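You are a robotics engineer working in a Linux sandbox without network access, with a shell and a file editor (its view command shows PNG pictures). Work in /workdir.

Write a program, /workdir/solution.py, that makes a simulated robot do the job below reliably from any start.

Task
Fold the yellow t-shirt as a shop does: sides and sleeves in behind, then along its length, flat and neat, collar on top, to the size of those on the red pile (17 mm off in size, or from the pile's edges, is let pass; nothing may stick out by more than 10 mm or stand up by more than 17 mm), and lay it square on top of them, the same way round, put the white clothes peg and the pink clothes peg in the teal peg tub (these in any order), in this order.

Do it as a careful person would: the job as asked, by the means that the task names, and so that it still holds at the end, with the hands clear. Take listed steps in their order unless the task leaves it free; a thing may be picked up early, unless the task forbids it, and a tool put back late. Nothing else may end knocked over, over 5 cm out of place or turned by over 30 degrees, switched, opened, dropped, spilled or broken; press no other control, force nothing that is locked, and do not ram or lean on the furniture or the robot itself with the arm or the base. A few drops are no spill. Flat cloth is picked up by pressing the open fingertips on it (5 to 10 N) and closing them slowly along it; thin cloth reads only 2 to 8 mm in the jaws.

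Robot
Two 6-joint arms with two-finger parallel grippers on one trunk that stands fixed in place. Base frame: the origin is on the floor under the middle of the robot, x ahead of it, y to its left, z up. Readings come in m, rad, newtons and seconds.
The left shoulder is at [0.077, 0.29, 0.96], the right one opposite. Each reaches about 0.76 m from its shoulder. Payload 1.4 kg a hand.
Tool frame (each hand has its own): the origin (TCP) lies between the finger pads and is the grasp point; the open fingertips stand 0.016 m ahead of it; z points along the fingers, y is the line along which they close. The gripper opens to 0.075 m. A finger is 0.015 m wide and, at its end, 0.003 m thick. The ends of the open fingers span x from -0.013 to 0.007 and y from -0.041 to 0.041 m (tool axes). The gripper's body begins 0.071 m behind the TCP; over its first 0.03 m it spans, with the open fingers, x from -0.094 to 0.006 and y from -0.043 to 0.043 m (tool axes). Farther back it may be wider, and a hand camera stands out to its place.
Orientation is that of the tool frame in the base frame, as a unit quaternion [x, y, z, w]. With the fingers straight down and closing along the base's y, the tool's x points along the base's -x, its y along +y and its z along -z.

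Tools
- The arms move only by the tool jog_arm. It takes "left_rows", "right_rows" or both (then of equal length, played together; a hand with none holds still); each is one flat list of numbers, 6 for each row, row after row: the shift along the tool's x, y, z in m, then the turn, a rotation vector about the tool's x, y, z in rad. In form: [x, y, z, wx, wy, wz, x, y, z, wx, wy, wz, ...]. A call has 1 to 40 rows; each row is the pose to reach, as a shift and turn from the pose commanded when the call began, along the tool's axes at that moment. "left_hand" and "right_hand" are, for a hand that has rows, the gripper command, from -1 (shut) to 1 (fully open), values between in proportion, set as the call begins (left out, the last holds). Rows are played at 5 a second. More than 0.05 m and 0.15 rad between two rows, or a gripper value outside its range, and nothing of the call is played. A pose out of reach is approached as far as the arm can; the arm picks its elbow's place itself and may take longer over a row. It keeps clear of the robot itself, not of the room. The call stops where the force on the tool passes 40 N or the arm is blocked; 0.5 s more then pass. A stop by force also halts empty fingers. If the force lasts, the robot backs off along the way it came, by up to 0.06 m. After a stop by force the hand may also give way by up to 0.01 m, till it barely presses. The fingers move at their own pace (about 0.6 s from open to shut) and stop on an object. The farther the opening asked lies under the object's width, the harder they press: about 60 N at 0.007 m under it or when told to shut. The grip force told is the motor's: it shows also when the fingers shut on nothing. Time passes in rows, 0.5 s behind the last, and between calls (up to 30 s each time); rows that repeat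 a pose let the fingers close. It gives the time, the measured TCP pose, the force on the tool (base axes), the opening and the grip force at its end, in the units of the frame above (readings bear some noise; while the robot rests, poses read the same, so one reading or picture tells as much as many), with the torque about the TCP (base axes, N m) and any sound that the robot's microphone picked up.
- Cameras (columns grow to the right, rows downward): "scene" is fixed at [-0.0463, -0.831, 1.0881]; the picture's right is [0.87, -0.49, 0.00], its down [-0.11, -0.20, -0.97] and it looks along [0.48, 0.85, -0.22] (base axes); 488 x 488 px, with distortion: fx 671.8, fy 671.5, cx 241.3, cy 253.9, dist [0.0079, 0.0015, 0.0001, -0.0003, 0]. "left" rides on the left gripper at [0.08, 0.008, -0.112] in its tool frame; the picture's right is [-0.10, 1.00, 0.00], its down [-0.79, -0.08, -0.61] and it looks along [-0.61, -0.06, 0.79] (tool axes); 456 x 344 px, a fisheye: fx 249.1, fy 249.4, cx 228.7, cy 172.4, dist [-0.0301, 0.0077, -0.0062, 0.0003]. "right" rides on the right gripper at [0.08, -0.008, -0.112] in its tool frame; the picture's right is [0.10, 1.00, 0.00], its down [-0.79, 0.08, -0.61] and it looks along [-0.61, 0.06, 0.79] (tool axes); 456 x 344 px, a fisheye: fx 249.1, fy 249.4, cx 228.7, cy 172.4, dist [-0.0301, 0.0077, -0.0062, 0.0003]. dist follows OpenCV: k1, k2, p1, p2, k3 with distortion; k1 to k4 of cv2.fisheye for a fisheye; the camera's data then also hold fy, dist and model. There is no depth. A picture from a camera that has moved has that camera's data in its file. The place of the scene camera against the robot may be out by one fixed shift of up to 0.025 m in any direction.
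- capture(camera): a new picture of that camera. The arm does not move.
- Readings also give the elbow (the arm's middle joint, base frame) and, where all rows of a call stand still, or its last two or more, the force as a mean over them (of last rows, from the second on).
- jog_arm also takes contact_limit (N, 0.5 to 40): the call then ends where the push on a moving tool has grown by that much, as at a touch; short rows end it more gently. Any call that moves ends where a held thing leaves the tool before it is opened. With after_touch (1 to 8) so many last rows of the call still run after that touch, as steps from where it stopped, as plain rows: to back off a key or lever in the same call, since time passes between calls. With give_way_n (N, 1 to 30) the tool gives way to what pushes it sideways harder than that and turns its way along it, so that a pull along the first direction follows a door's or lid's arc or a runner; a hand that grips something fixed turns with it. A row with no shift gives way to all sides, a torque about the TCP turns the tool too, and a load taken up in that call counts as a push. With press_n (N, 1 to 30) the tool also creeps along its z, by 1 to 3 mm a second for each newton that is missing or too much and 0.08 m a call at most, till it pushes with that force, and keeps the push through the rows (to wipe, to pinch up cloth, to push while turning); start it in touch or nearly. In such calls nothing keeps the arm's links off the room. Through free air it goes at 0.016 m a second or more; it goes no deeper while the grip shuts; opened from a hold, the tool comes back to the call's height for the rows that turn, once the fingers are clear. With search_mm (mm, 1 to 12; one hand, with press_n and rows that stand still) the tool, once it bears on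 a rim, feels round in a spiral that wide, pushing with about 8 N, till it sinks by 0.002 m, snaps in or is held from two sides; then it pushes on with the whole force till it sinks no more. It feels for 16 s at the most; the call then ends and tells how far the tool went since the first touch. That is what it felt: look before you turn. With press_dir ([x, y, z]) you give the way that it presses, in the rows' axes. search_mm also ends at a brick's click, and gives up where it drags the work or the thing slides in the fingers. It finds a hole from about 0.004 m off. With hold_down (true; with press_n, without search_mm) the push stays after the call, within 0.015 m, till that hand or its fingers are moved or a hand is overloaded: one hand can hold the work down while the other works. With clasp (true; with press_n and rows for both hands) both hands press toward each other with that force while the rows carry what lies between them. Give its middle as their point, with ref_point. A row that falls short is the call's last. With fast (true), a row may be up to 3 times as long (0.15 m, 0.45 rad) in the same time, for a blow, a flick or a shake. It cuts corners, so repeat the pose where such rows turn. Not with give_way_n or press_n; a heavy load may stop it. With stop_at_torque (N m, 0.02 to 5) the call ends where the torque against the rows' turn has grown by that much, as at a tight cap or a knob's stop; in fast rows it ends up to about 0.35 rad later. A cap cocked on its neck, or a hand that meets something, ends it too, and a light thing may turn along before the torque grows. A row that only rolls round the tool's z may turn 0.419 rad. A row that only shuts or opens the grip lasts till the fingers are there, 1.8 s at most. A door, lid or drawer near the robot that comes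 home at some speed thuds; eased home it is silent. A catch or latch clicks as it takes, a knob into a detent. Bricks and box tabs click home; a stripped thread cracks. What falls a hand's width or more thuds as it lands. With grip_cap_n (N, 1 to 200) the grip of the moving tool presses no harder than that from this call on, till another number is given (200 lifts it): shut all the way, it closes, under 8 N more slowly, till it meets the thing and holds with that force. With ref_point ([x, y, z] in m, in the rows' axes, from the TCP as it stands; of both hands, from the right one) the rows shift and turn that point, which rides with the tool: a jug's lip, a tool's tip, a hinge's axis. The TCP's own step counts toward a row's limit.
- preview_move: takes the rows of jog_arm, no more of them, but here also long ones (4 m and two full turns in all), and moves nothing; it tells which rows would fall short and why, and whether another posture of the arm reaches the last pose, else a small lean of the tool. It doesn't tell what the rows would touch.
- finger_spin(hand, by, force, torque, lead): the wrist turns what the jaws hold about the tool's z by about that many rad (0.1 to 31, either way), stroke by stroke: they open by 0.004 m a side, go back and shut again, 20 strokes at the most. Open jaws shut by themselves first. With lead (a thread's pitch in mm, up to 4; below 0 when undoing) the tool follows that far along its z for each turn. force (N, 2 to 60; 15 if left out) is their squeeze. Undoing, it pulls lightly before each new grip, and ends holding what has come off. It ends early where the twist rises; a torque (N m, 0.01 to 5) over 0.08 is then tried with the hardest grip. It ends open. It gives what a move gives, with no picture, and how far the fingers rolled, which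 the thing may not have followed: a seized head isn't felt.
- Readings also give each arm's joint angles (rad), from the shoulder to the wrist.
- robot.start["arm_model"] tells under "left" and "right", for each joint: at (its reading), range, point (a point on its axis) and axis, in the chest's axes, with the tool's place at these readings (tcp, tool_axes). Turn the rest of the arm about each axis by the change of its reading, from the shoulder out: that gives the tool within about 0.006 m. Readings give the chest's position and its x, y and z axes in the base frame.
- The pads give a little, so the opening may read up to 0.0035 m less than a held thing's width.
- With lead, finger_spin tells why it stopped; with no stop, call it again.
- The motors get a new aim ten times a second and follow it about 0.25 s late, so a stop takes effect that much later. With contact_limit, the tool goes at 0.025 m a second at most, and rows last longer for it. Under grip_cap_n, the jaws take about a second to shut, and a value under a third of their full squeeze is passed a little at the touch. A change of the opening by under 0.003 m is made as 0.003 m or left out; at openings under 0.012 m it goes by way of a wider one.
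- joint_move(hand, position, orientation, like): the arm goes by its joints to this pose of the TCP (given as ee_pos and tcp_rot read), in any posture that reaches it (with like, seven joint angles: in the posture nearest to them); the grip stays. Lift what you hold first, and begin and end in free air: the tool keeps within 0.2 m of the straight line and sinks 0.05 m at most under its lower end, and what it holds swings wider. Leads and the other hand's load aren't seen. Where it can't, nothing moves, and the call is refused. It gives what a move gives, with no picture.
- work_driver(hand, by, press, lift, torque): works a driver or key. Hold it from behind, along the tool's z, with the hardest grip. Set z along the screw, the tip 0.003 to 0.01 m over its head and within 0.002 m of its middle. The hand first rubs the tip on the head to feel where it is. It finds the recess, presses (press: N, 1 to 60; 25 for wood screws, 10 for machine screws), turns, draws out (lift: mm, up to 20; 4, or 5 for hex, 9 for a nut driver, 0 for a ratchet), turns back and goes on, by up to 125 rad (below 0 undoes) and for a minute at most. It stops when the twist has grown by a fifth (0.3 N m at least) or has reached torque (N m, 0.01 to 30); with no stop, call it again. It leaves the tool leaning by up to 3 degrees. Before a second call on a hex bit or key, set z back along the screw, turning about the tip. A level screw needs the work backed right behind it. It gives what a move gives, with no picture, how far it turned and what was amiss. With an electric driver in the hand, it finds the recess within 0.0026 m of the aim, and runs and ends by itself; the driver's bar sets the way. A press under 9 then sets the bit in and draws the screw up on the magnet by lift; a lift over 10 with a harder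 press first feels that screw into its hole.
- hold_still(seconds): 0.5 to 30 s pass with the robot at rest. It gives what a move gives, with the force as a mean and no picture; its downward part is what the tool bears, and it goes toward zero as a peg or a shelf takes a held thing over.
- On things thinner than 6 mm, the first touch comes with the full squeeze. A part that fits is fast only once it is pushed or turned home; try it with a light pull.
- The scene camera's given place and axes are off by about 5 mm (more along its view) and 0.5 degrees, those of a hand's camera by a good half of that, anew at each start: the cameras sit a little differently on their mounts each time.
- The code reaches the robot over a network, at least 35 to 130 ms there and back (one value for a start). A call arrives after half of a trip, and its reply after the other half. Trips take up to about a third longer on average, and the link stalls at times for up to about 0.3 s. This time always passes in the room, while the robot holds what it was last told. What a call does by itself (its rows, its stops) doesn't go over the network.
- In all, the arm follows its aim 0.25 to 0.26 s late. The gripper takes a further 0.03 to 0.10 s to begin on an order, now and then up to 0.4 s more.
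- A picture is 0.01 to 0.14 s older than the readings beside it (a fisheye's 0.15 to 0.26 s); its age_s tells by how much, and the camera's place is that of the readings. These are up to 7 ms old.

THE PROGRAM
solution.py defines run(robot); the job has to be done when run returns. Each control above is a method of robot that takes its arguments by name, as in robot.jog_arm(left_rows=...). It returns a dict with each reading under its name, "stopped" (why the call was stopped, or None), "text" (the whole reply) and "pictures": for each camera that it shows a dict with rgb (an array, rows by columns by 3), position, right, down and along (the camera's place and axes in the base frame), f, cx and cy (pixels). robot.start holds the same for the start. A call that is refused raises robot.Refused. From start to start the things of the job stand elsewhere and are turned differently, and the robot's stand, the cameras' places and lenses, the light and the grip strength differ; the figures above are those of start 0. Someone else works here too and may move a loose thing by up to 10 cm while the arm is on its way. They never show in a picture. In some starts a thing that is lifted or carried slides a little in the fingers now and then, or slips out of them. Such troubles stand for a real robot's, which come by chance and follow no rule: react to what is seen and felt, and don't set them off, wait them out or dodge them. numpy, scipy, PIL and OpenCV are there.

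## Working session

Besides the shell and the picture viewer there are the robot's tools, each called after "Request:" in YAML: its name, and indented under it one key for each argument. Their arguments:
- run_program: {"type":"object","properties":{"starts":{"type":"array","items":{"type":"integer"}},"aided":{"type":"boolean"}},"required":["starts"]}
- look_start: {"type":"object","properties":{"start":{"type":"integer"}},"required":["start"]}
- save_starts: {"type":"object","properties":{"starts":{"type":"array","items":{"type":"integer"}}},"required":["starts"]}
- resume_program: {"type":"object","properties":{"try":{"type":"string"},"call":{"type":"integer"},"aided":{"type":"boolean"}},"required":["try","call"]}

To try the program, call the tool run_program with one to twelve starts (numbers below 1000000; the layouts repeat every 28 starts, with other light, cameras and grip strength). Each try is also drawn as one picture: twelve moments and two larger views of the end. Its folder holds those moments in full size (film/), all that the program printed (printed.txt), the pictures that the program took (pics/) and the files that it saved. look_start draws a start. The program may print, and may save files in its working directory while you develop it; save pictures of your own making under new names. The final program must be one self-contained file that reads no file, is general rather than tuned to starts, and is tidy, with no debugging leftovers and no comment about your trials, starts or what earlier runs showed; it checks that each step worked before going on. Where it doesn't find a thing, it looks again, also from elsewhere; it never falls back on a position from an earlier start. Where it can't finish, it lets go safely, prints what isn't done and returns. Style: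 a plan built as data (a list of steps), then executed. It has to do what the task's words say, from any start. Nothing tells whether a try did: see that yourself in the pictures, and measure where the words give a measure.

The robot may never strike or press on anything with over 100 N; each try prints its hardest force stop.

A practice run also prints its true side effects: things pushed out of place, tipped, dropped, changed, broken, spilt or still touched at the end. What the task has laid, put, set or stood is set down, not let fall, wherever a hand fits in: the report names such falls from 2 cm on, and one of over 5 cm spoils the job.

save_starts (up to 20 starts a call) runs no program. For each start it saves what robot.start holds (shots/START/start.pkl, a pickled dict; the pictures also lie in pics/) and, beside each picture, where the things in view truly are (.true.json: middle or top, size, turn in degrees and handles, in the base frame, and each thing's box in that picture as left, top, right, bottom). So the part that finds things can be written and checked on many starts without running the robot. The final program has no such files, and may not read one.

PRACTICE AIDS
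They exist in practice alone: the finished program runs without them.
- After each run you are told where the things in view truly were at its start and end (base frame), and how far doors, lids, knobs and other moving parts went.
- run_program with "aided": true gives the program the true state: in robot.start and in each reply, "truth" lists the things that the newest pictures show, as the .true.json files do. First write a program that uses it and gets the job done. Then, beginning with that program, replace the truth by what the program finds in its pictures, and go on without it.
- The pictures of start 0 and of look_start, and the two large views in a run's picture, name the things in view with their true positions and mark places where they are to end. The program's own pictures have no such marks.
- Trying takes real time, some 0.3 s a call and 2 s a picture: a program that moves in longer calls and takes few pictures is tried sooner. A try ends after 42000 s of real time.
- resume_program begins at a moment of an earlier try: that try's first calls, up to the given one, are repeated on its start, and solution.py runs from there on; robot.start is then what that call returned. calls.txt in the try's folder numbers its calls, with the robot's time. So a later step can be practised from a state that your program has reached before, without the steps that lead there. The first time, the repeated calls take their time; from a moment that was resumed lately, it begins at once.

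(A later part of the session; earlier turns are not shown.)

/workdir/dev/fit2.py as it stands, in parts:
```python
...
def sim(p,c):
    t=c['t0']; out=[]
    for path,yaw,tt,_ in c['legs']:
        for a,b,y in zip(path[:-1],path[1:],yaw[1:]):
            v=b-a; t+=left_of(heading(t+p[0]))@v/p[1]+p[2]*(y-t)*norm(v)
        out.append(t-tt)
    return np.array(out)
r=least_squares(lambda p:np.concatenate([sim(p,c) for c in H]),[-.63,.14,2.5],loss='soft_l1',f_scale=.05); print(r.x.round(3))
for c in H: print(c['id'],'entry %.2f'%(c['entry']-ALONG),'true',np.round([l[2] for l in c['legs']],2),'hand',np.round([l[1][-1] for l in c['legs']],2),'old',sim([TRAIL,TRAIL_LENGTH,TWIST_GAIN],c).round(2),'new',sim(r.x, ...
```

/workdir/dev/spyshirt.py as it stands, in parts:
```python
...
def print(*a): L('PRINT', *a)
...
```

```bash
cd /workdir && cat > /tmp/f3.py <<'EOF'
import sys; sys.argv=['x','047','048']
src=open('/workdir/dev/fit2.py').read().split('r=least_squares')[0].replace('p[2]*(y-t)','p[2]*(y-t+p[3])').replace('out.append(t-tt)','out.append(t-tt-.035)')
exec(src)
H=[c for c in H if c['id'][:3] not in ('146','142')]
for p0,free in (([-.8,.2,6,0],[]),([-.8,.2,6,0],[0,1,2]),([-.8,.2,6,0],[0,1,2,3])):
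    def full(x): p=np.array(p0,float); p[free]=x; return p
    f=lambda x:np.concatenate([sim(full(x),c) for c in H]); x=least_squares(f,np.array(p0,float)[free],loss='soft_l1',f_scale=.05).x if free else []
    R=[sim(full(x),c) for c in H]; print(full(x).round(3),'rms',f(x).std().round(3),f(x).mean().round(3),'first',np.round([r[0] for r in R],2),'change after first',np.round([r[-1]-r[0] for r in R],2))
EOF
python3 /tmp/f3.py
```

```text
[-0.8  0.2  6.   0. ] rms 0.116 -0.062 first [ 0.12  0.08 -0.08  0.08  0.04 -0.09 -0.08 -0.33  0.04 -0.06 -0.09 -0.12
 -0.03  0.19 -0.02 -0.16] change after first [-0.06 -0.1   0.   -0.09 -0.06 -0.   -0.16  0.09 -0.01 -0.03 -0.02 -0.1
 -0.06 -0.05 -0.07 -0.09]
[-1.026  0.152  5.674  0.   ] rms 0.11 -0.0 first [ 0.19  0.15 -0.01  0.11  0.09  0.04  0.03 -0.15  0.16  0.04  0.   -0.03
  0.05  0.29  0.08 -0.07] change after first [-0.15 -0.16 -0.08 -0.14 -0.08 -0.04 -0.2  -0.02 -0.05 -0.05 -0.02 -0.14
 -0.07 -0.12 -0.14 -0.1 ]
[-0.406  0.088  7.455  0.94 ] rms 0.104 0.01 first [ 0.12  0.1  -0.06  0.07  0.05  0.04  0.02 -0.08  0.15  0.02 -0.02 -0.05
  0.03  0.25  0.05 -0.1 ] change after first [-0.03 -0.12 -0.   -0.07 -0.05 -0.06 -0.06  0.01  0.09 -0.03  0.    0.
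 -0.    0.08 -0.14 -0.09]
```

```bash
cd /workdir && wc -l src/*.py && cat src/l_stack.py
```

```text
   228 src/a_geometry.py
   140 src/b_camera.py
   193 src/c_motion.py
   186 src/d_survey.py
   203 src/e_planner.py
   132 src/f_shapes.py
   122 src/g_scene.py
   106 src/h_hands.py
   127 src/i_sight.py
   212 src/j_spread.py
   123 src/k_fold.py
   125 src/l_stack.py
   105 src/m_pegs.py
    56 src/y_plan.py
  2058 total
# ---------------------------------------------------------------- onto the pile

WEDGE = Grasp(0.072, 1.5, 0.004, 0.05, slide=0.078)
WEDGE_HEIGHT, WEDGE_LEAN, WEDGE_INSET = 0.036, 1.35, np.array([-0.028, 0.052])
TRAIL, TRAIL_LENGTH, TWIST_GAIN = -0.8, 0.2, 6.0
BOARDING, BOARDING_LENGTH, BOARDING_LIFT = np.array([-0.093, 0.1, 0.5]), 0.24, 1.33
SQUARE = np.array([(-0.5, -0.5), (0.5, -0.5), (0.5, 0.5), (-0.5, 0.5)])


class Haul:
    """The way on which the packet, held at `hold` and trailing behind it like a cart, comes to lie square on the pile.

    It boards the pile corner over corner, for an edge that met the pile broadside would push it. The fingers point
    `entry` to the left of the packet's width, and at first by `twist` more.
    """

    def __init__(self, scene, arm, frame, hold, entry, twist=0.0):
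        self.scene, self.arm, self.hold, self.entry, self.twist = scene, arm, hold, entry, twist
        self.start = Frame(frame(hold), frame.turn)
        self.distance = norm(scene.pile(hold) - frame(hold)) + 0.001
        limits = np.array([1.5, 0.6, 0.6] + [1.35] * 5)
        tries = [least_squares(self.faults, [self.distance * (1 + swerve / 2), 0, 0, swerve, 0, 0, 0, 0], x_scale=[0.1, 0.3, 0.3] + [1] * 5,
                               bounds=(np.r_[0, -limits[1:]], limits), max_nfev=40) for swerve in (0.0, 1.0)]
        best = min(tries, key=lambda result: result.cost)
        self.cost, self.length, (self.places, self.turns, self.pointings) = best.cost, best.x[0], self.trace(best.x)

    def trace(self, controls):
        """From its length, the hand's twists and the steering: the hold's places, the packet's turns, the hand's turns."""
        shares = np.linspace(0, 1, 25)
        steps = controls[0] * np.diff(shares, prepend=0)
        twists = np.interp(shares, (0, 0.2, 0.5, 0.75, 1), (self.twist, *controls[[1, 1, 2]], controls[2] / 3))
        twists = self.twist + (twists - self.twist) * min(self.distance / 0.08, 1)
        steering = np.interp(shares, np.linspace(0, 1, 5), controls[3:])
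        turns = self.start.turn + np.cumsum(steps * (np.sin(steering) / TRAIL_LENGTH + TWIST_GAIN * twists))
        places = self.start.origin + np.cumsum((steps * heading(turns + TRAIL + steering)).T, 0)
        return places, turns, turns + self.entry + twists

    def faults(self, controls):
        pile, block = self.scene.pile, self.scene.things["pile"]
        places, turns, pointings = self.trace(controls)
        corners = np.array([Frame(places, turns)(corner - self.hold) for corner in SQUARE * FOLDED])
        room = self.scene.room(corners.reshape(-1, 2), "pile").reshape(4, -1)
        early = np.minimum(block.gap(corners) - 0.01, 0).min(0) * np.clip(block.gap(places) / 0.03, 0, 1)
        poses = np.c_[pile.local(places), wrap(turns - pile.turn)]
        boarding = [np.interp(controls[0] - BOARDING_LENGTH, np.linspace(0, controls[0], len(poses)), v) for v in poses.T]
        return np.r_[(corners[:, -1] - pile(SQUARE * FOLDED)).ravel() / 0.006,
                     (boarding - BOARDING) / [0.025, 0.025, 0.08] * (self.distance > 0.2), early / 0.02,
                     controls / [0.3, 0.25, 0.2, 1.3, 1.2, 1.1, 1.0, 0.9], np.diff(controls[3:]) / 1.5,
                     np.maximum(self.arm.distance(places - 0.18 * heading(pointings).T) - 0.56, 0) / 0.015,
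                     np.minimum(room - np.minimum(room[:, :1], 0.01), 0).min(0) / 0.03]

    def ways(self, short=0.0):
        """The way of the hand till `short` before its end."""
        along = np.r_[0, np.cumsum(norm(np.diff(self.places, axis=0)))]
        gaps = np.minimum.accumulate(self.scene.things["pile"].gap(self.places))
        heights = np.interp(gaps, (0.05, 0.11), (PILE_HEIGHT, 0.0))
        heights *= np.interp(along[-1] - along, (0.12, 0.22), (1.0, BOARDING_LIFT))
        heights = np.minimum(heights, along + PILE_HEIGHT * (gaps[0] < 0.0 or self.distance < 0.15))
        count = max((along <= along[-1] - short + 1e-6).sum(), 2)
        self.expected = Frame(Frame(self.places, self.turns)[count - 1](-self.hold), self.turns[count - 1])
        return ways_through({self.arm: [station(place, WEDGE_HEIGHT + height, pointing, 0.1, WEDGE_LEAN, 0.1) for
                                        place, height, pointing in zip(self.places[:count], heights, self.pointings)]}, 0.015)


class Stacker:
    """Takes the right corner of the fold between level fingers and draws the packet over the table and onto the pile."""

    def __init__(self, rig, scene, hands, eyes, folder):
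        self.rig, self.scene, self.hands, self.eyes, self.folder = rig, scene, hands, eyes, folder

    def watch(self, arm, hold, expected):
        """Where the held packet lies: by the free corner of its fold, and by more of its rim once none hangs down."""
        packet = self.folder.packet
        local = packet.frame.local(packet.outline.points)
        corner, rim = (packet.outline.part(chosen, packet.frame)
                       for chosen in ((local < (0.0, 0.04)).all(1), norm(local - hold) > 0.11))
        views = self.rig.look_at(arm.partner, expected(rim.widened(0.02)[::10]), 1)
        sight = self.eyes.sight(views, expected.origin, PILE_HEIGHT + 0.009)
        if sight is None:
            return expected
        fits = [sight.outline.refine(corner, Frame(Frame(expected(hold), turn)(-hold), turn), 0.04, 0.008)
                for turn in expected.turn + np.array([0.0, -0.25, 0.25])]
        frame = max(fits, key=lambda fit: sight.shows(corner, fit))
        if sight.shows(corner, frame) < 0.45 or norm(frame(hold) - expected(hold)) > 0.045:
            return expected
        nearly_home = norm(frame.origin - self.scene.pile.origin) < 0.026
        return sight.outline.refine(rim, frame, 0.02, 0.018) if nearly_home else frame

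    def draw(self, arm, frame):
        """Goes in ever shorter legs, each planned anew from where the packet is seen to be."""
        entry = wrap(angle_of(arm.aimed_pose()[1][:, 2]) - frame.turn)
        for short in (0.085, 0.045, 0.02, 0.008, 0.0):
            place, tool = arm.aimed_pose()
            hold = frame.local(place[:2])
            haul = Haul(self.scene, arm, frame, hold, entry, wrap(angle_of(tool[:, 2]) - entry - frame.turn))
            if haul.length < short + 0.004:
                continue
            course = Course(haul.ways(short), self.scene.blocks())
            if course.fault > 12 or not self.hands.follow(course):
                raise Trouble("the folded shirt could not be drawn onto the pile")
            if short:
                frame = self.watch(arm, hold, haul.expected)
                entry -= np.clip(frame.turn - haul.expected.turn, -0.2, 0.2) * (short > 0.04)

    def stack(self):
        self.scene.find_pile()
        packet = self.folder.measure(self.folder.packet.frame, 0.0)
        hold = packet.size * SQUARE[1] + WEDGE_INSET
        hauls = [Haul(self.scene, arm, packet.frame, hold, ALONG + askew)
                 for askew in (0.15, -0.1, -0.35) for arm in self.rig.arms]
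        hauls.sort(key=lambda haul: haul.cost - 4 * haul.entry + 3 * haul.arm.sign)
        course = self.folder.take((haul.ways() for haul in hauls), WEDGE)
        arm = course.arms[0]
        try:
            self.draw(arm, packet.frame)
        finally:
            self.hands.let_go([arm], WEDGE.release, WEDGE.slide)
        self.check(self.folder.measure(self.scene.pile, PILE_HEIGHT))

    def check(self, packet):
        rim = self.scene.pile.local(packet.outline.points)
        if abs(np.r_[rim.max(0), -rim.min(0)] - np.tile(FOLDED / 2, 2)).max() > 0.017:
            raise Trouble("the folded shirt does not lie square on the pile")
```

```bash
cd /workdir && cat src/y_plan.py src/h_hands.py
```

```text
# ---------------------------------------------------------------- the plan

MOST_FRESH_STARTS, MOST_MISSES = 8, 2


class Step:
    """One step of the plan. If it fails and `again` names an earlier step, the plan goes on from there."""

    def __init__(self, name, action, *arguments, again=None):
        self.name, self.action, self.arguments, self.again = name, action, arguments, again


def make_plan(rig):
    scene = Scene(rig)
    hands, eyes = Hands(rig, scene), Eyes(rig, scene)
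    pegs = Pegs(rig, scene, hands)
    spreader = Spreader(rig, scene, hands, eyes)
    folder = Folder(rig, scene, hands, eyes, spreader)
    stacker = Stacker(rig, scene, hands, eyes, folder)
    spread = "spread the shirt"
    return [Step("find the things", scene.explore),
            *(Step(f"move the {peg} aside", pegs.clear_away, peg) for peg in PEGS),
            Step(spread, spreader.spread),
            Step("fold in the first side", folder.fold_first_side, again=spread),
            Step("fold in the second side", folder.fold_second_side, again=spread),
            Step("fold in the second sleeve", folder.fold_second_sleeve, again=spread),
            Step("fold it along its length", folder.fold_length, again=spread),
            Step("lay it on the pile", stacker.stack, again=spread),
            *(Step(f"put the {peg} in the tub", pegs.put_in_tub, peg) for peg in PEGS)]


def execute(plan):
    """Does the steps in their order; gives those that are not done."""
    names, index, fresh_starts, misses = [step.name for step in plan], 0, 0, 0
    while index < len(plan):
        step = plan[index]
        try:
            step.action(*step.arguments)
            index, misses = index + 1, 0
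        except Trouble as trouble:
            print(f"{step.name}: {trouble}")
            if isinstance(trouble, Miss) and misses < MOST_MISSES:
                misses += 1
            elif step.again and fresh_starts < MOST_FRESH_STARTS:
                index, fresh_starts, misses = names.index(step.again), fresh_starts + 1, 0
            else:
                break
    return names[index:]


def run(robot):
    rig = Rig(robot)
    left_undone = execute(make_plan(rig))
    for arm in rig.arms:
        rig.rest(arm)
    print("Not done: " + ", ".join(left_undone) if left_undone else "Done.")
# ---------------------------------------------------------------- taking hold and letting go

HOLDS_CLOTH = 0.0008
PINCH = Grasp(0.036, 7.0, HOLDS_CLOTH, 0.018, scoop=0.018, berth=0.028)


def worry(margin, scale=0.02):
    """A cost that is 1 with no margin left and fades as the margin grows."""
    return np.logaddexp(0, -margin / scale)**2 / np.log(2)**2


def station(place, height, closing, twist, lean=0.0, tilt=0.8):
    return (*place, height, closing, twist, lean, tilt)


def ways_through(stations, step):
    """Ways through stations (x, y, height, closing, twist, lean, tilt); all hands pass their n-th station together."""
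    stations = {arm: np.array(rows, float) for arm, rows in stations.items()}
    lengths = np.max([norm(np.diff(rows * [1, 1, 1, 0.06, 0, 0.08, 0], axis=0)) for rows in stations.values()], 0)
    along = np.r_[0, np.cumsum((lengths + 1e-6) / step)]
    marks = np.linspace(0, along[-1], int(np.ceil(along[-1])) + 1)
    ways = {}
    for arm, rows in stations.items():
        x, y, height, closing, twist, lean, tilt = (np.interp(marks, along, column) for column in rows.T)
        ways[arm] = Way(np.c_[x, y, TABLE + height], closing, twist, lean, tilt)
    return ways


class Hands:
    """Pinches, carries and lets go."""

    def __init__(self, rig, scene):
        self.rig, self.scene = rig, scene

    def plan(self, options, grasp=PINCH, but=None):
        """The course for the first of these sets of ways that the arms can follow, or None."""
        self.rig.rest(*self.rig.arms)
        for ways in options:
            course = Course(ways, self.scene.blocks(but), grasp)
            if course.sound and self.rig.allows(course.tracks):
                return course
        return None

    def take(self, course):
        """Sets the open fingertips down, presses and shuts them; True if each hand then holds enough."""
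        rig, arms, grasp = self.rig, course.arms, course.grasp
        self.scene.shirt_views = []
        slide = np.linspace(TOUCH_ROW, OPEN_ROW, 1 + round(grasp.slide / 0.008))
        descent = np.r_[TRANSIT_ROWS + 1:OPEN_ROW, TOUCH_ROW, slide]
        pushes = grasp.force * np.r_[np.zeros(len(HOVER_HEIGHTS)), 0.4, np.ones(len(slide))]
        press = 0.0 if grasp.slide else grasp.force
        if (rig.play(course.part(np.r_[:TRANSIT_ROWS + 1]), dict.fromkeys(arms, grasp.opening))
                and rig.play(course.part(descent), push=pushes)
                and rig.play(course.part([OPEN_ROW + 0.5]), dict.fromkeys(arms, grasp.opening / 2), press)
                and rig.play(course.part([HOLD_ROW] * 2), dict.fromkeys(arms, 0.0), press)
                and min(arm.width for arm in arms) >= grasp.least):
            for arm in arms:
                arm.holding = True
            return True
        self.let_go(arms, grasp.opening, grasp.slide)
        return False

    def advance(self, course, row):
        """Plays the course forward or backward to this row; False if the robot broke off."""
        rows = np.linspace(course.row, row, abs(row - course.row) + 1).round().astype(int)
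        arrived = len(rows) == 1 or self.rig.play(course.part(rows[1:]))
        off = sum(norm(track - arm.read) for arm, track in course.part(rows).items())
        course.row = row if arrived else rows[off.argmin()]
        return arrived

    def follow(self, course, row=-1):
        """Goes on along the course as long as all hands hold; True if they still do at this row."""
        for _ in range(3):
            arrived = self.advance(course, row % course.length)
            if min(arm.width for arm in course.arms) < HOLDS_CLOTH:
                break
            if arrived:
                return True
        return False

    def set_down(self, course):
        """Takes whatever is still held to the end of the course, and lets go there."""
        any(self.advance(course, course.length - 1) for _ in range(3))
        self.let_go(course.arms, course.grasp.release, course.grasp.slide)

    def let_go(self, arms, opening, slide=0.0):
        """Opens the fingers and draws them out, level by `slide`, along themselves, up and apart, till they are empty."""
        for _ in range(3):
            ways = {}
            for arm in arms:
                arm.holding, (p, tool) = False, arm.aimed_pose()
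                level = p - np.outer(np.r_[0, 0, 0.015:slide:0.015], unit(tool[:, 2] * [1, 1, 0]))
                away = level[-1] - np.outer([0.006, 0.02, 0.04, 0.05, 0.05], tool[:, 2]) * (0.4 if slide else 1.0)
                away += np.c_[np.zeros(5), np.multiply([0, 0, 0, 0.02, 0.06], arm.sign * (len(arms) - 1)),
                              [0, 0.002, 0.015, 0.05, 0.07]]
                ways[arm] = Way.like(np.r_[level, away], tool, np.r_[[0.001] * len(level), 0.002, 0.003, 0.005, 0.01, 0.015])
            self.rig.play(Course(ways, self.scene.blocks(*PEGS)).tracks, dict.fromkeys(arms, opening))
            for arm in arms:
                if not arm.in_step:
                    self.rig.recover(arm)
            self.rig.grip(dict.fromkeys(arms, 0.0), 2)
            arms, opening, slide = [arm for arm in arms if arm.width > HOLDS_CLOTH], 0.05, 0.0
            if not arms:
                return
```

```bash
cd /workdir && cat src/k_fold.py src/j_spread.py
```

```text
# ---------------------------------------------------------------- folding

STRIP_WIDTH, HEM_WIDTH = 0.176, 0.156
LANDING, DRIFT = {1: 0.307, -1: 0.294}, 0.013
CORNER_PINCH = Grasp(0.052, 7.0, 0.0014, 0.028, scoop=0.026, berth=0.024)
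STRIP_AREA = list(itertools.product(np.linspace(-0.14, 0.13, 6), np.linspace(-0.03, 0.47, 10)))


class Strip:
    """The shirt with its sides `folded` in: its frame, at the middle of the hem, and its width along its length."""

    def __init__(self, outline, frame, folded):
        for _ in range(2):
            x, y = frame.local(outline.points).T
            facing = (outline.normals @ frame.axes.T)[:, 0] * (abs(y - 0.2) < 0.18)
            slant, middle = np.mean([np.polyfit(y[side * facing > 0.7], x[side * facing > 0.7] - side * STRIP_WIDTH / 2, 1)
                                     for side in folded], 0)
            frame = Frame(frame(middle, np.median(y[(abs(x - middle) < 0.07) & (y < 0.2)])), frame.turn - slant)
        self.frame, self.points = frame, frame.local(outline.points)
        x, y = self.points.T
        self.length = y.max()
        self.sides = np.array([[pick(x[abs(y - share * self.length) < 0.015]) for pick in (min, max)]
                               for share in np.linspace(0.08, 0.85, 6)])
        self.widths = np.diff(self.sides)[:, 0]
        self.collar = frame.local(outline.find(COLLAR)[0](HALF_COLLAR[-1]))

    def farthest(self, *outward):
        return self.points[(self.points @ outward).argmax()]


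class Folder:
    """Folds the spread shirt."""

    def __init__(self, rig, scene, hands, eyes, spreader):
        self.rig, self.scene, self.hands, self.eyes, self.spreader = rig, scene, hands, eyes, spreader
        self.frame = self.packet = None

    def take(self, options, grasp):
        """Takes hold of the cloth for the first of the ways that can be followed."""
        course = self.hands.plan(options, grasp)
        if course is None:
            raise Trouble("the shirt is out of reach")
        if not self.hands.take(course):
            raise Miss("the fingers did not get hold of the shirt")
        return course

    def move(self, options, grasp=PINCH):
        course = self.take(options, grasp)
        held = self.hands.follow(course)
        self.hands.set_down(course)
        if not held:
            raise Trouble("the shirt slipped out of the fingers")
        return course

    def strip(self, *folded):
        strip = Strip(self.eyes.look(0.008).outline, self.frame, folded)
        self.frame = self.spreader.strip = strip.frame
        return strip

    def fold_first_side(self):
        """Hangs the shirt by the line of the fold and lays it face down, the side on top."""
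        sight = self.eyes.look()
        open_side = sight.open_side()
        grips = open_side and dict(zip(self.rig.arms, sight.line_grips(open_side, (HALF_BODY - HEM_FLAP, FOLD_LINE))))
        if not grips or not self.spreader.hang(grips, folding_lay(taut(*grips.values()))):
            raise Trouble("the line of the first fold is out of reach")
        sight = self.eyes.look()
        self.frame = sight.outline.find(OPEN_HALF)[0]
        if sight.shows(OPEN_HALF, self.frame) < 0.65 or sight.face_up(self.frame):
            raise Trouble("the shirt does not lie flat and face down")
        strip = self.strip(1)
        askew = max(abs(strip.collar[0]), abs(strip.sides[:3] - (0.006 - HALF_BODY, STRIP_WIDTH / 2)).max())
        if askew > 0.022 or strip.farthest(-1.0, 0.1)[0] > -0.21:
            raise Trouble("the first side is not folded neatly")

    def turn_in(self, held, width, closing, rise, shift):
        """Turns the held point over the second fold, on a low arc."""
        frame, goal = self.frame, np.array([STRIP_WIDTH - 2 * width - held[0], held[1] + shift])
        arc = ((0, -0.003, 0.8), (0.03, 0.015, 0.8), (0.3, rise, 0.6), (0.7, rise, 0.3), (1, 0.005 + 0.3 * rise, 0.15))
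        stations = [station(frame(held + (goal - held) * share), height, frame.turn + closing * (1 - 2 * share), 0.3,
                            -share, tilt) for share, height, tilt in arc]
        self.move(ways_through({arm: stations}, 0.02) for arm in self.rig.arms)

    def fold_second_side(self):
        self.turn_in(self.strip(1).farthest(-1.0, -1.0) + (0.024, 0.012), HEM_WIDTH, 0.0, 0.035, 0.0)

    def fold_second_sleeve(self):
        self.turn_in(self.strip(1).farthest(-1.0, 0.1) + (0.027, 0.0), STRIP_WIDTH, 0.6, 0.07, 0.012)
        self.scene.shirt = self.frame(STRIP_AREA)
        if abs(self.strip(-1, 1).widths - STRIP_WIDTH).max() > 0.028:
            raise Trouble("the second side is not folded neatly")

    @staticmethod
    def collar_ways(strip, near, far, tow):
        frame, stations = strip.frame, {}
        for arm, side in zip((far, near), (-1, 1)):
            x, top = strip.farthest(0.85 * side, 0.5) + 0.03 * heading(-ALONG - 0.7 * side)
            end = tow + LANDING[side] - top
            arc = ((top, -0.003, 1, 0, 0.8), (top + 0.015, 0.02, 1, 0, 0.8), (top + tow - 0.01, 0.07, 1, 0, 0.8),
                   (top + tow - 0.04, 0.09, 0.6, 0, 0.8), (tow + 0.235, 0.09, -0.4, -0.3, 0.8),
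                   (end + 0.07, 0.07, -1, -0.7, 0.5), (end, 0.024, -1, -1.0, 0.25))
            stations[arm] = [station(frame(x + DRIFT * max(-askew, 0), y), height, frame.turn - ALONG - 0.7 * side * askew,
                                     0.25, lean, tilt) for y, height, askew, lean, tilt in arc]
        return ways_through(stations, np.array([20, 22, 20, 25, 25, 18]) / 1000)

    def fold_length(self):
        """Draws the strip straight by its shoulders and turns them over onto the hem."""
        strip, frame = self.strip(-1, 1), self.frame
        options = (self.collar_ways(strip, near, near.partner, tow) for near in self.rig.arms[::-1]
                   for tow in np.arange(0.11, 0.38, 0.02) if near.spare_reach(frame(0.08, tow - 0.04), 0.03) > 0.03)
        course = self.move(options, CORNER_PINCH)
        self.spreader.strip = None
        shoulders = np.mean([way.places[-1, :2] for way in course.ways], 0)
        self.measure(Frame(shoulders + 0.06 * frame.up, frame.turn + np.pi), 0.0)

    def measure(self, expected, height):
        self.scene.shirt = disc(expected.origin, 0.19)
        self.packet = Packet(self.eyes.look(height + 0.015).outline, expected.turn)
        if abs(self.packet.size - FOLDED).max() > 0.025:
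            raise Trouble("the folded shirt is not of the pile's size")
        return self.packet


# ---------------------------------------------------------------- spreading the shirt

ALONG, OVERRUN, MOST_LAYS = np.pi / 2, 0.035, 24


class Lay:
    """A way to hang the shirt up and draw it out over the table, along the x of a frame.

    In that frame, `held` tells what each hand holds and `cloth` what the shirt covers in the end. The steps that follow
    need `pinches` (hand, place, closing, twist), `reaches` (hand, place) and `room` (places). The hands end at `height`.
    """

    def __init__(self, held, cloth, height, pinches, reaches=(), room=()):
        self.hands = {side: np.subtract(place, (OVERRUN, 0.0)) for side, place in held.items()}
        self.pinches, self.reaches, self.room, self.touchdown = pinches, reaches, room, np.subtract(min(cloth), (0.08, 0.0))
        self.height, self.rim = height, Line(cloth + cloth[:1], 0.045)
        self.cloth = np.r_[cloth, self.rim.points, [np.mean(cloth, 0)]]
        self.depth = np.mean([place[0] for place in held.values()]) - min(cloth)[0]
        self.travel = np.array([self.depth + 0.05, 0.0])

    def frames(self, scene, arms):
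        """The best places on the table for it, best first. Where room is short, the cloth may touch the pile."""
        spots, pile = scene.spots(0.0125, np.arange(0, 2 * np.pi, 0.08)), scene.things["pile"]
        cost = np.zeros(len(spots.turn))
        for place in self.cloth:
            cost = np.maximum(cost, worry(scene.room(spots(place), "pile") - 0.025, 0.008))
            spots, cost = spots[cost < 12], cost[cost < 12]
        cost += 5 * np.sqrt(worry(np.min([pile.gap(spots(place)) for place in self.cloth], 0) - 0.02, 0.008))
        cost += np.minimum(worry(scene.room(spots(self.touchdown))), 10)
        cost += worry(np.min([scene.things["tub"].gap(spots(place)) for place in (*self.cloth, self.touchdown)], 0) - 0.06)
        cost += sum(worry(scene.room(spots(place)), 0.01) for place in self.room)
        for side, place in self.reaches:
            cost += worry(arms[side].spare_reach(spots(place), 0.03) - 0.03, 0.04) + worry(TRUNK[0].gap(spots(place)) - 0.08)
        for side, end in self.hands.items():
            cost += worry(arms[side].spare_reach(spots(end), 0.0) - 0.03, 0.01) + worry(scene.gap(spots(end)) - 0.05, 0.012)
            cost += worry(arms[side].spare_reach(spots(end - self.travel), self.depth) - 0.02)
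            wrist = spots(end) + 0.12 * unit(arms[side].base[:2] - spots(end))
            cost += worry(scene.gap(wrist)) * np.clip((arms[side].distance(spots(end)) - 0.55) / 0.2, 0, 1)
            for place in (spots(end), spots(end - self.travel)):
                cost += worry(TRUNK[0].gap(place) - 0.07) + worry(scene.things["others"].gap(place) - 0.06)
        for side, place, closing, twist in self.pinches:
            cost += worry(arms[side].spare_pinch(spots(place), spots.turn + closing, twist) - 0.01, 0.012)
            cost += worry(scene.gap(spots(place)) - 0.045, 0.012)
        if len(self.hands) == 2:
            gap = spots(self.hands["left"]) - spots(self.hands["right"])
            cost += worry(gap[:, 1] - 0.1)
        for _ in range(5 if len(cost) else 0):
            frame = spots[cost.argmin()]
            cost[(norm(spots.origin - frame.origin) < 0.03) & (abs(wrap(spots.turn - frame.turn)) < 0.13)] = np.inf
            yield frame

    def ways(self, grips, frame, level):
        taken = np.array([grip.place for grip in grips.values()])
        ends = np.array([frame(self.hands[arm.side]) for arm in grips])
        starts = ends - self.travel @ frame.axes
        for i, arm in enumerate(grips):
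            starts += arm.within_reach(starts[i], self.depth + 0.03) - starts[i]
        turn = wrap(angle_of(ends[0] - ends[-1]) - angle_of(taken[0] - taken[-1]))
        twist, stations = 0.4 if len(grips) == 2 else 9.0, {}
        for (arm, grip), start, end in zip(grips.items(), starts, ends):
            offsets = grip.place - taken.mean(0), rot_z(-turn)[:2, :2] @ (start - starts.mean(0))
            rows = [station(grip.place, level + height, grip.closing, grip.twist) for height in (-0.003, 0.05)]
            for share, height in ((0.25, 0.65 * self.depth), (0.6, self.depth + 0.03), (1.0, self.depth + 0.03)):
                place = (1 - share) * taken.mean(0) + share * starts.mean(0)
                place += rot_z(share * turn)[:2, :2] @ ((1 - share) * offsets[0] + share * offsets[1])
                rows.append(station(place, height, grip.closing + share * turn, twist))
            stations[arm] = rows + [station(place, height, grip.closing + turn, twist) for place, height in
                                    ((start + 0.04 * frame.across, self.depth - 0.025), (end - 0.11 * frame.across, 0.065),
                                     (end - 0.04 * frame.across, 0.016 + self.height), (end, self.height))]
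        return ways_through(stations, np.array([25, 48, 48, 48, 35, 40, 22, 11]) / 1000)


def one_hand_lay(side, toward="right"):
    cloth = [(0.0, 0.0), (-0.15, 0.04), (-0.3, 0.08), (-0.45, 0.08), (-0.51, 0.0), (-0.45, -0.08), (-0.3, -0.08),
             (-0.15, -0.04)]
    other = "left" if toward == "right" else "right"
    return Lay({side: (0.02, 0.0)}, cloth, 0.015,
               [(toward, (-0.02, 0.0), 0.0, 1.0)] + [(other, (-0.47, y), 0.0, 0.7) for y in (-0.06, 0.06)])


def heap_lay(side):
    cloth = [(0.05, -0.1), (0.05, 0.1), (-0.3, 0.13), (-0.3, -0.13)]
    return Lay({side: (0.02, 0.0)}, cloth, 0.015, [("left", (-0.3, 0.0), 0.0, 1.0)])


def diagonal_lay(span):
    cloth = [(0.0, 0.0), (-0.13, 0.02), (-0.22, 0.07), (-0.28, 0.15), (-0.3, 0.25), (-0.295, 0.38), (0.0, span)]
    return Lay({"right": (0.02, 0.0), "left": (0.02, span)}, cloth, 0.035,
               [("right", (-0.28, 0.23), 0.0, 0.7), ("right", (-0.14, 0.03), 1.0, 0.7), ("left", (0.0, span), 0.0, 2.0),
                ("left", (-0.29, 0.37), 0.0, 2.0)])


def hem_lay(span):
    cloth = [(0.0, HALF_BODY), (-0.31, 0.2), (-0.43, 0.07), (-0.43, -0.07), (-0.31, -0.2), (0.0, -HALF_BODY)]
    return Lay({"right": (0.02, span / 2), "left": (0.02, -span / 2)}, cloth, 0.012,
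               [("right", (-0.37, 0.13), 0.0, 0.4), ("left", (-0.02, 0.14), 0.8, 0.8)])


def side_lay(shoulder, hem, edge, *needs):
    cloth = [(edge, 0.4), (0.05, 0.437), (-0.125, 0.437), (-0.24, 0.311), (-0.159, 0.0), (edge, 0.0)]
    return Lay({"right": shoulder, "left": hem}, cloth, 0.012, *needs)


FOLD_LINE, HEM_FLAP = 0.107, 0.046
BEFORE_FOLDING = [("right", (-FOLD_LINE, 0.39), ALONG, 0.4), ("left", (HEM_FLAP - HALF_BODY, 0.02), ALONG, 0.4)]


def folding_lay(span):
    return side_lay((0.112, span + 0.016), (0.102, 0.016), 0.095,
                    [("left", (-0.226, 0.313), 0.6, 0.5), ("left", (-0.147, 0.014), 0.0, 0.9),
                     ("right", (0.08, 0.4), 0.9, 0.4)], [("right", (0.08, y)) for y in (0.14, 0.62)],
                    [(0.11, 0.42), *((-0.11, y) for y in (0.1, 0.2, 0.3, 0.4)), (-0.16, 0.48)])


def taut(hem, shoulder):
    """How far apart the hands keep these grips so that the cloth between them hangs smooth."""
    return max(norm(shoulder.place - hem.place), 0.35) + 0.02


class Spreader:
    """Hangs the shirt up and lays it out, again and again, till it lies flat and face up."""

    def __init__(self, rig, scene, hands, eyes):
        self.rig, self.scene, self.hands, self.eyes = rig, scene, hands, eyes
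        self.done, self.missed, self.laid, self.strip = [None], [], None, None

    def hang(self, grips, lay):
        """Does one lay; False if the arms cannot reach, or have missed the cloth there twice."""
        spot = np.mean([grip.place for grip in grips.values()], 0)
        if sum(norm(spot - missed) < 0.025 for missed in self.missed) > 1:
            return False
        grips = {arm: grip.suited_to(arm) for arm, grip in grips.items()}
        level = self.scene.level([grip.place - out * heading(grip.closing) for grip in grips.values()
                                  for out in (0.0, PINCH.opening)])
        if level is None or min(arm.spare_pinch(grip.place, 0.0, 2.0) for arm, grip in grips.items()) < -0.05:
            return False
        for frame in lay.frames(self.scene, {arm.side: arm for arm in self.rig.arms}):
            course = self.hands.plan([lay.ways(grips, frame, level)])
            if course:
                if not self.hands.take(course):
                    self.missed.append(spot)
                    raise Miss("the fingers did not get hold of the shirt")
                self.laid, self.missed = frame if self.hands.follow(course) else None, []
                self.hands.set_down(course)
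                self.scene.shirt = frame(lay.rim.widened(0.04))
                return True
        return False

    def side_move(self, hem, shoulder):
        lay = side_lay((0.125, taut(hem, shoulder) + 0.016), (0.13, 0.016), 0.145, BEFORE_FOLDING)
        return "side", {self.rig.right: shoulder, self.rig.left: hem}, lay

    def side_moves(self, sight, frame, hems):
        """Ways to take a side by its hem and its shoulder. Taking the side x < 0 turns the shirt over."""
        last, open_side = self.done[-1], sight.open_side()
        sides = (-1,) if last == "side" else (1, -1) if sight.face_up(frame) else (-1, 1)
        if open_side and sides[0] == -1:
            yield self.side_move(*sight.line_grips(open_side, (0.122, 0.122)))
        for (x, y), side in itertools.product(((0.13, 0.398), (0.165, 0.378), (0.105, 0.41)), sides):
            if hems[side] and (sight.shows_shoulder(frame, side) or last == "hem"):
                yield self.side_move(hems[side], sight.grip_near(frame(side * x, y), 0.4))
        if self.strip:
            yield self.side_move(sight.grip_near(self.strip(-0.13, -0.04), 0.8), sight.grip_near(self.strip(-0.085, 0.42), 0.4))

    def middle_moves(self, sight):
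        for arm, share in itertools.product(self.rig.by_distance(sight.outline.centre), (0.0, 0.5, 0.85)):
            near = sight.grip_near(arm.base[:2], 9.0)
            near.place += (1 - share) * (sight.outline.centre - near.place)
            yield "middle", {arm: near}, heap_lay(arm.side)

    def moves(self, sight):
        """What could be done after the last lays, the most promising first: its name, the grips and the lay."""
        if self.scene.things["pile"].gap(sight.outline.centre) < 0:
            yield from self.middle_moves(sight)
        (left, right), last, frame = self.rig.arms, self.done[-1], sight.pose()
        known = sight.outline.area > 0.078 and sight.shows(WHOLE_SHIRT, frame) > 0.3
        hems = {side: sight.hem_grip(frame, side) if known else None for side in (1, -1)}
        if not set(self.done[-6:]) <= {"side", "fold"}:
            yield from self.side_moves(sight, frame, hems)
        if all(hems.values()) and last != "hem" and sight.shows(CORNERS[1] + CORNERS[-1], frame) > 0.55:
            corners = sorted(hems.values(), key=lambda grip: grip.place @ (0.5, 1.0))
            yield "hem", dict(zip((right, left), corners)), hem_lay(norm(corners[0].place - corners[1].place) + 0.01)
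        lowest = sight.grip_far_from(sight.outline.centre if self.laid is None else
                                     self.laid.origin if last in ("end", "middle") else self.laid(2.0, 0.2))
        ends = sorted([lowest, sight.grip_far_from(lowest.place)], key=lambda grip: grip.place[1])
        span = norm(ends[0].place - ends[1].place)
        if last == "end" and span > 0.37:
            yield "ends", {right: ends[0], left: ends[1]}, diagonal_lay(span + 0.02)
        hem_first = sight.is_hem_corner(lowest.place) != (self.done.count("ends") % 4 == 3)
        for arm in self.rig.arms:
            yield "end", {arm: lowest}, one_hand_lay(arm.side, "left" if hem_first else "right")
        for arm in self.rig.arms:
            yield "end", {arm: sight.grip_near(arm.base[:2] + (0.35, 0.0), 1.0)}, one_hand_lay(arm.side)
        yield from self.middle_moves(sight)

    def spread(self):
        for _ in range(MOST_LAYS):
            sight = self.eyes.look()
            open_side = self.done[-1] == "side" and sight.open_side()
            if open_side and sight.face_up(open_side[1]):
                self.done.append("fold")
                return
            try:
                self.done.append(next(name for name, grips, lay in self.moves(sight) if self.hang(grips, lay)))
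            except StopIteration:
                raise Trouble("the shirt is out of reach") from None
            except Miss:
                continue
            self.strip = None
        raise Trouble("the shirt could not be spread out")
```

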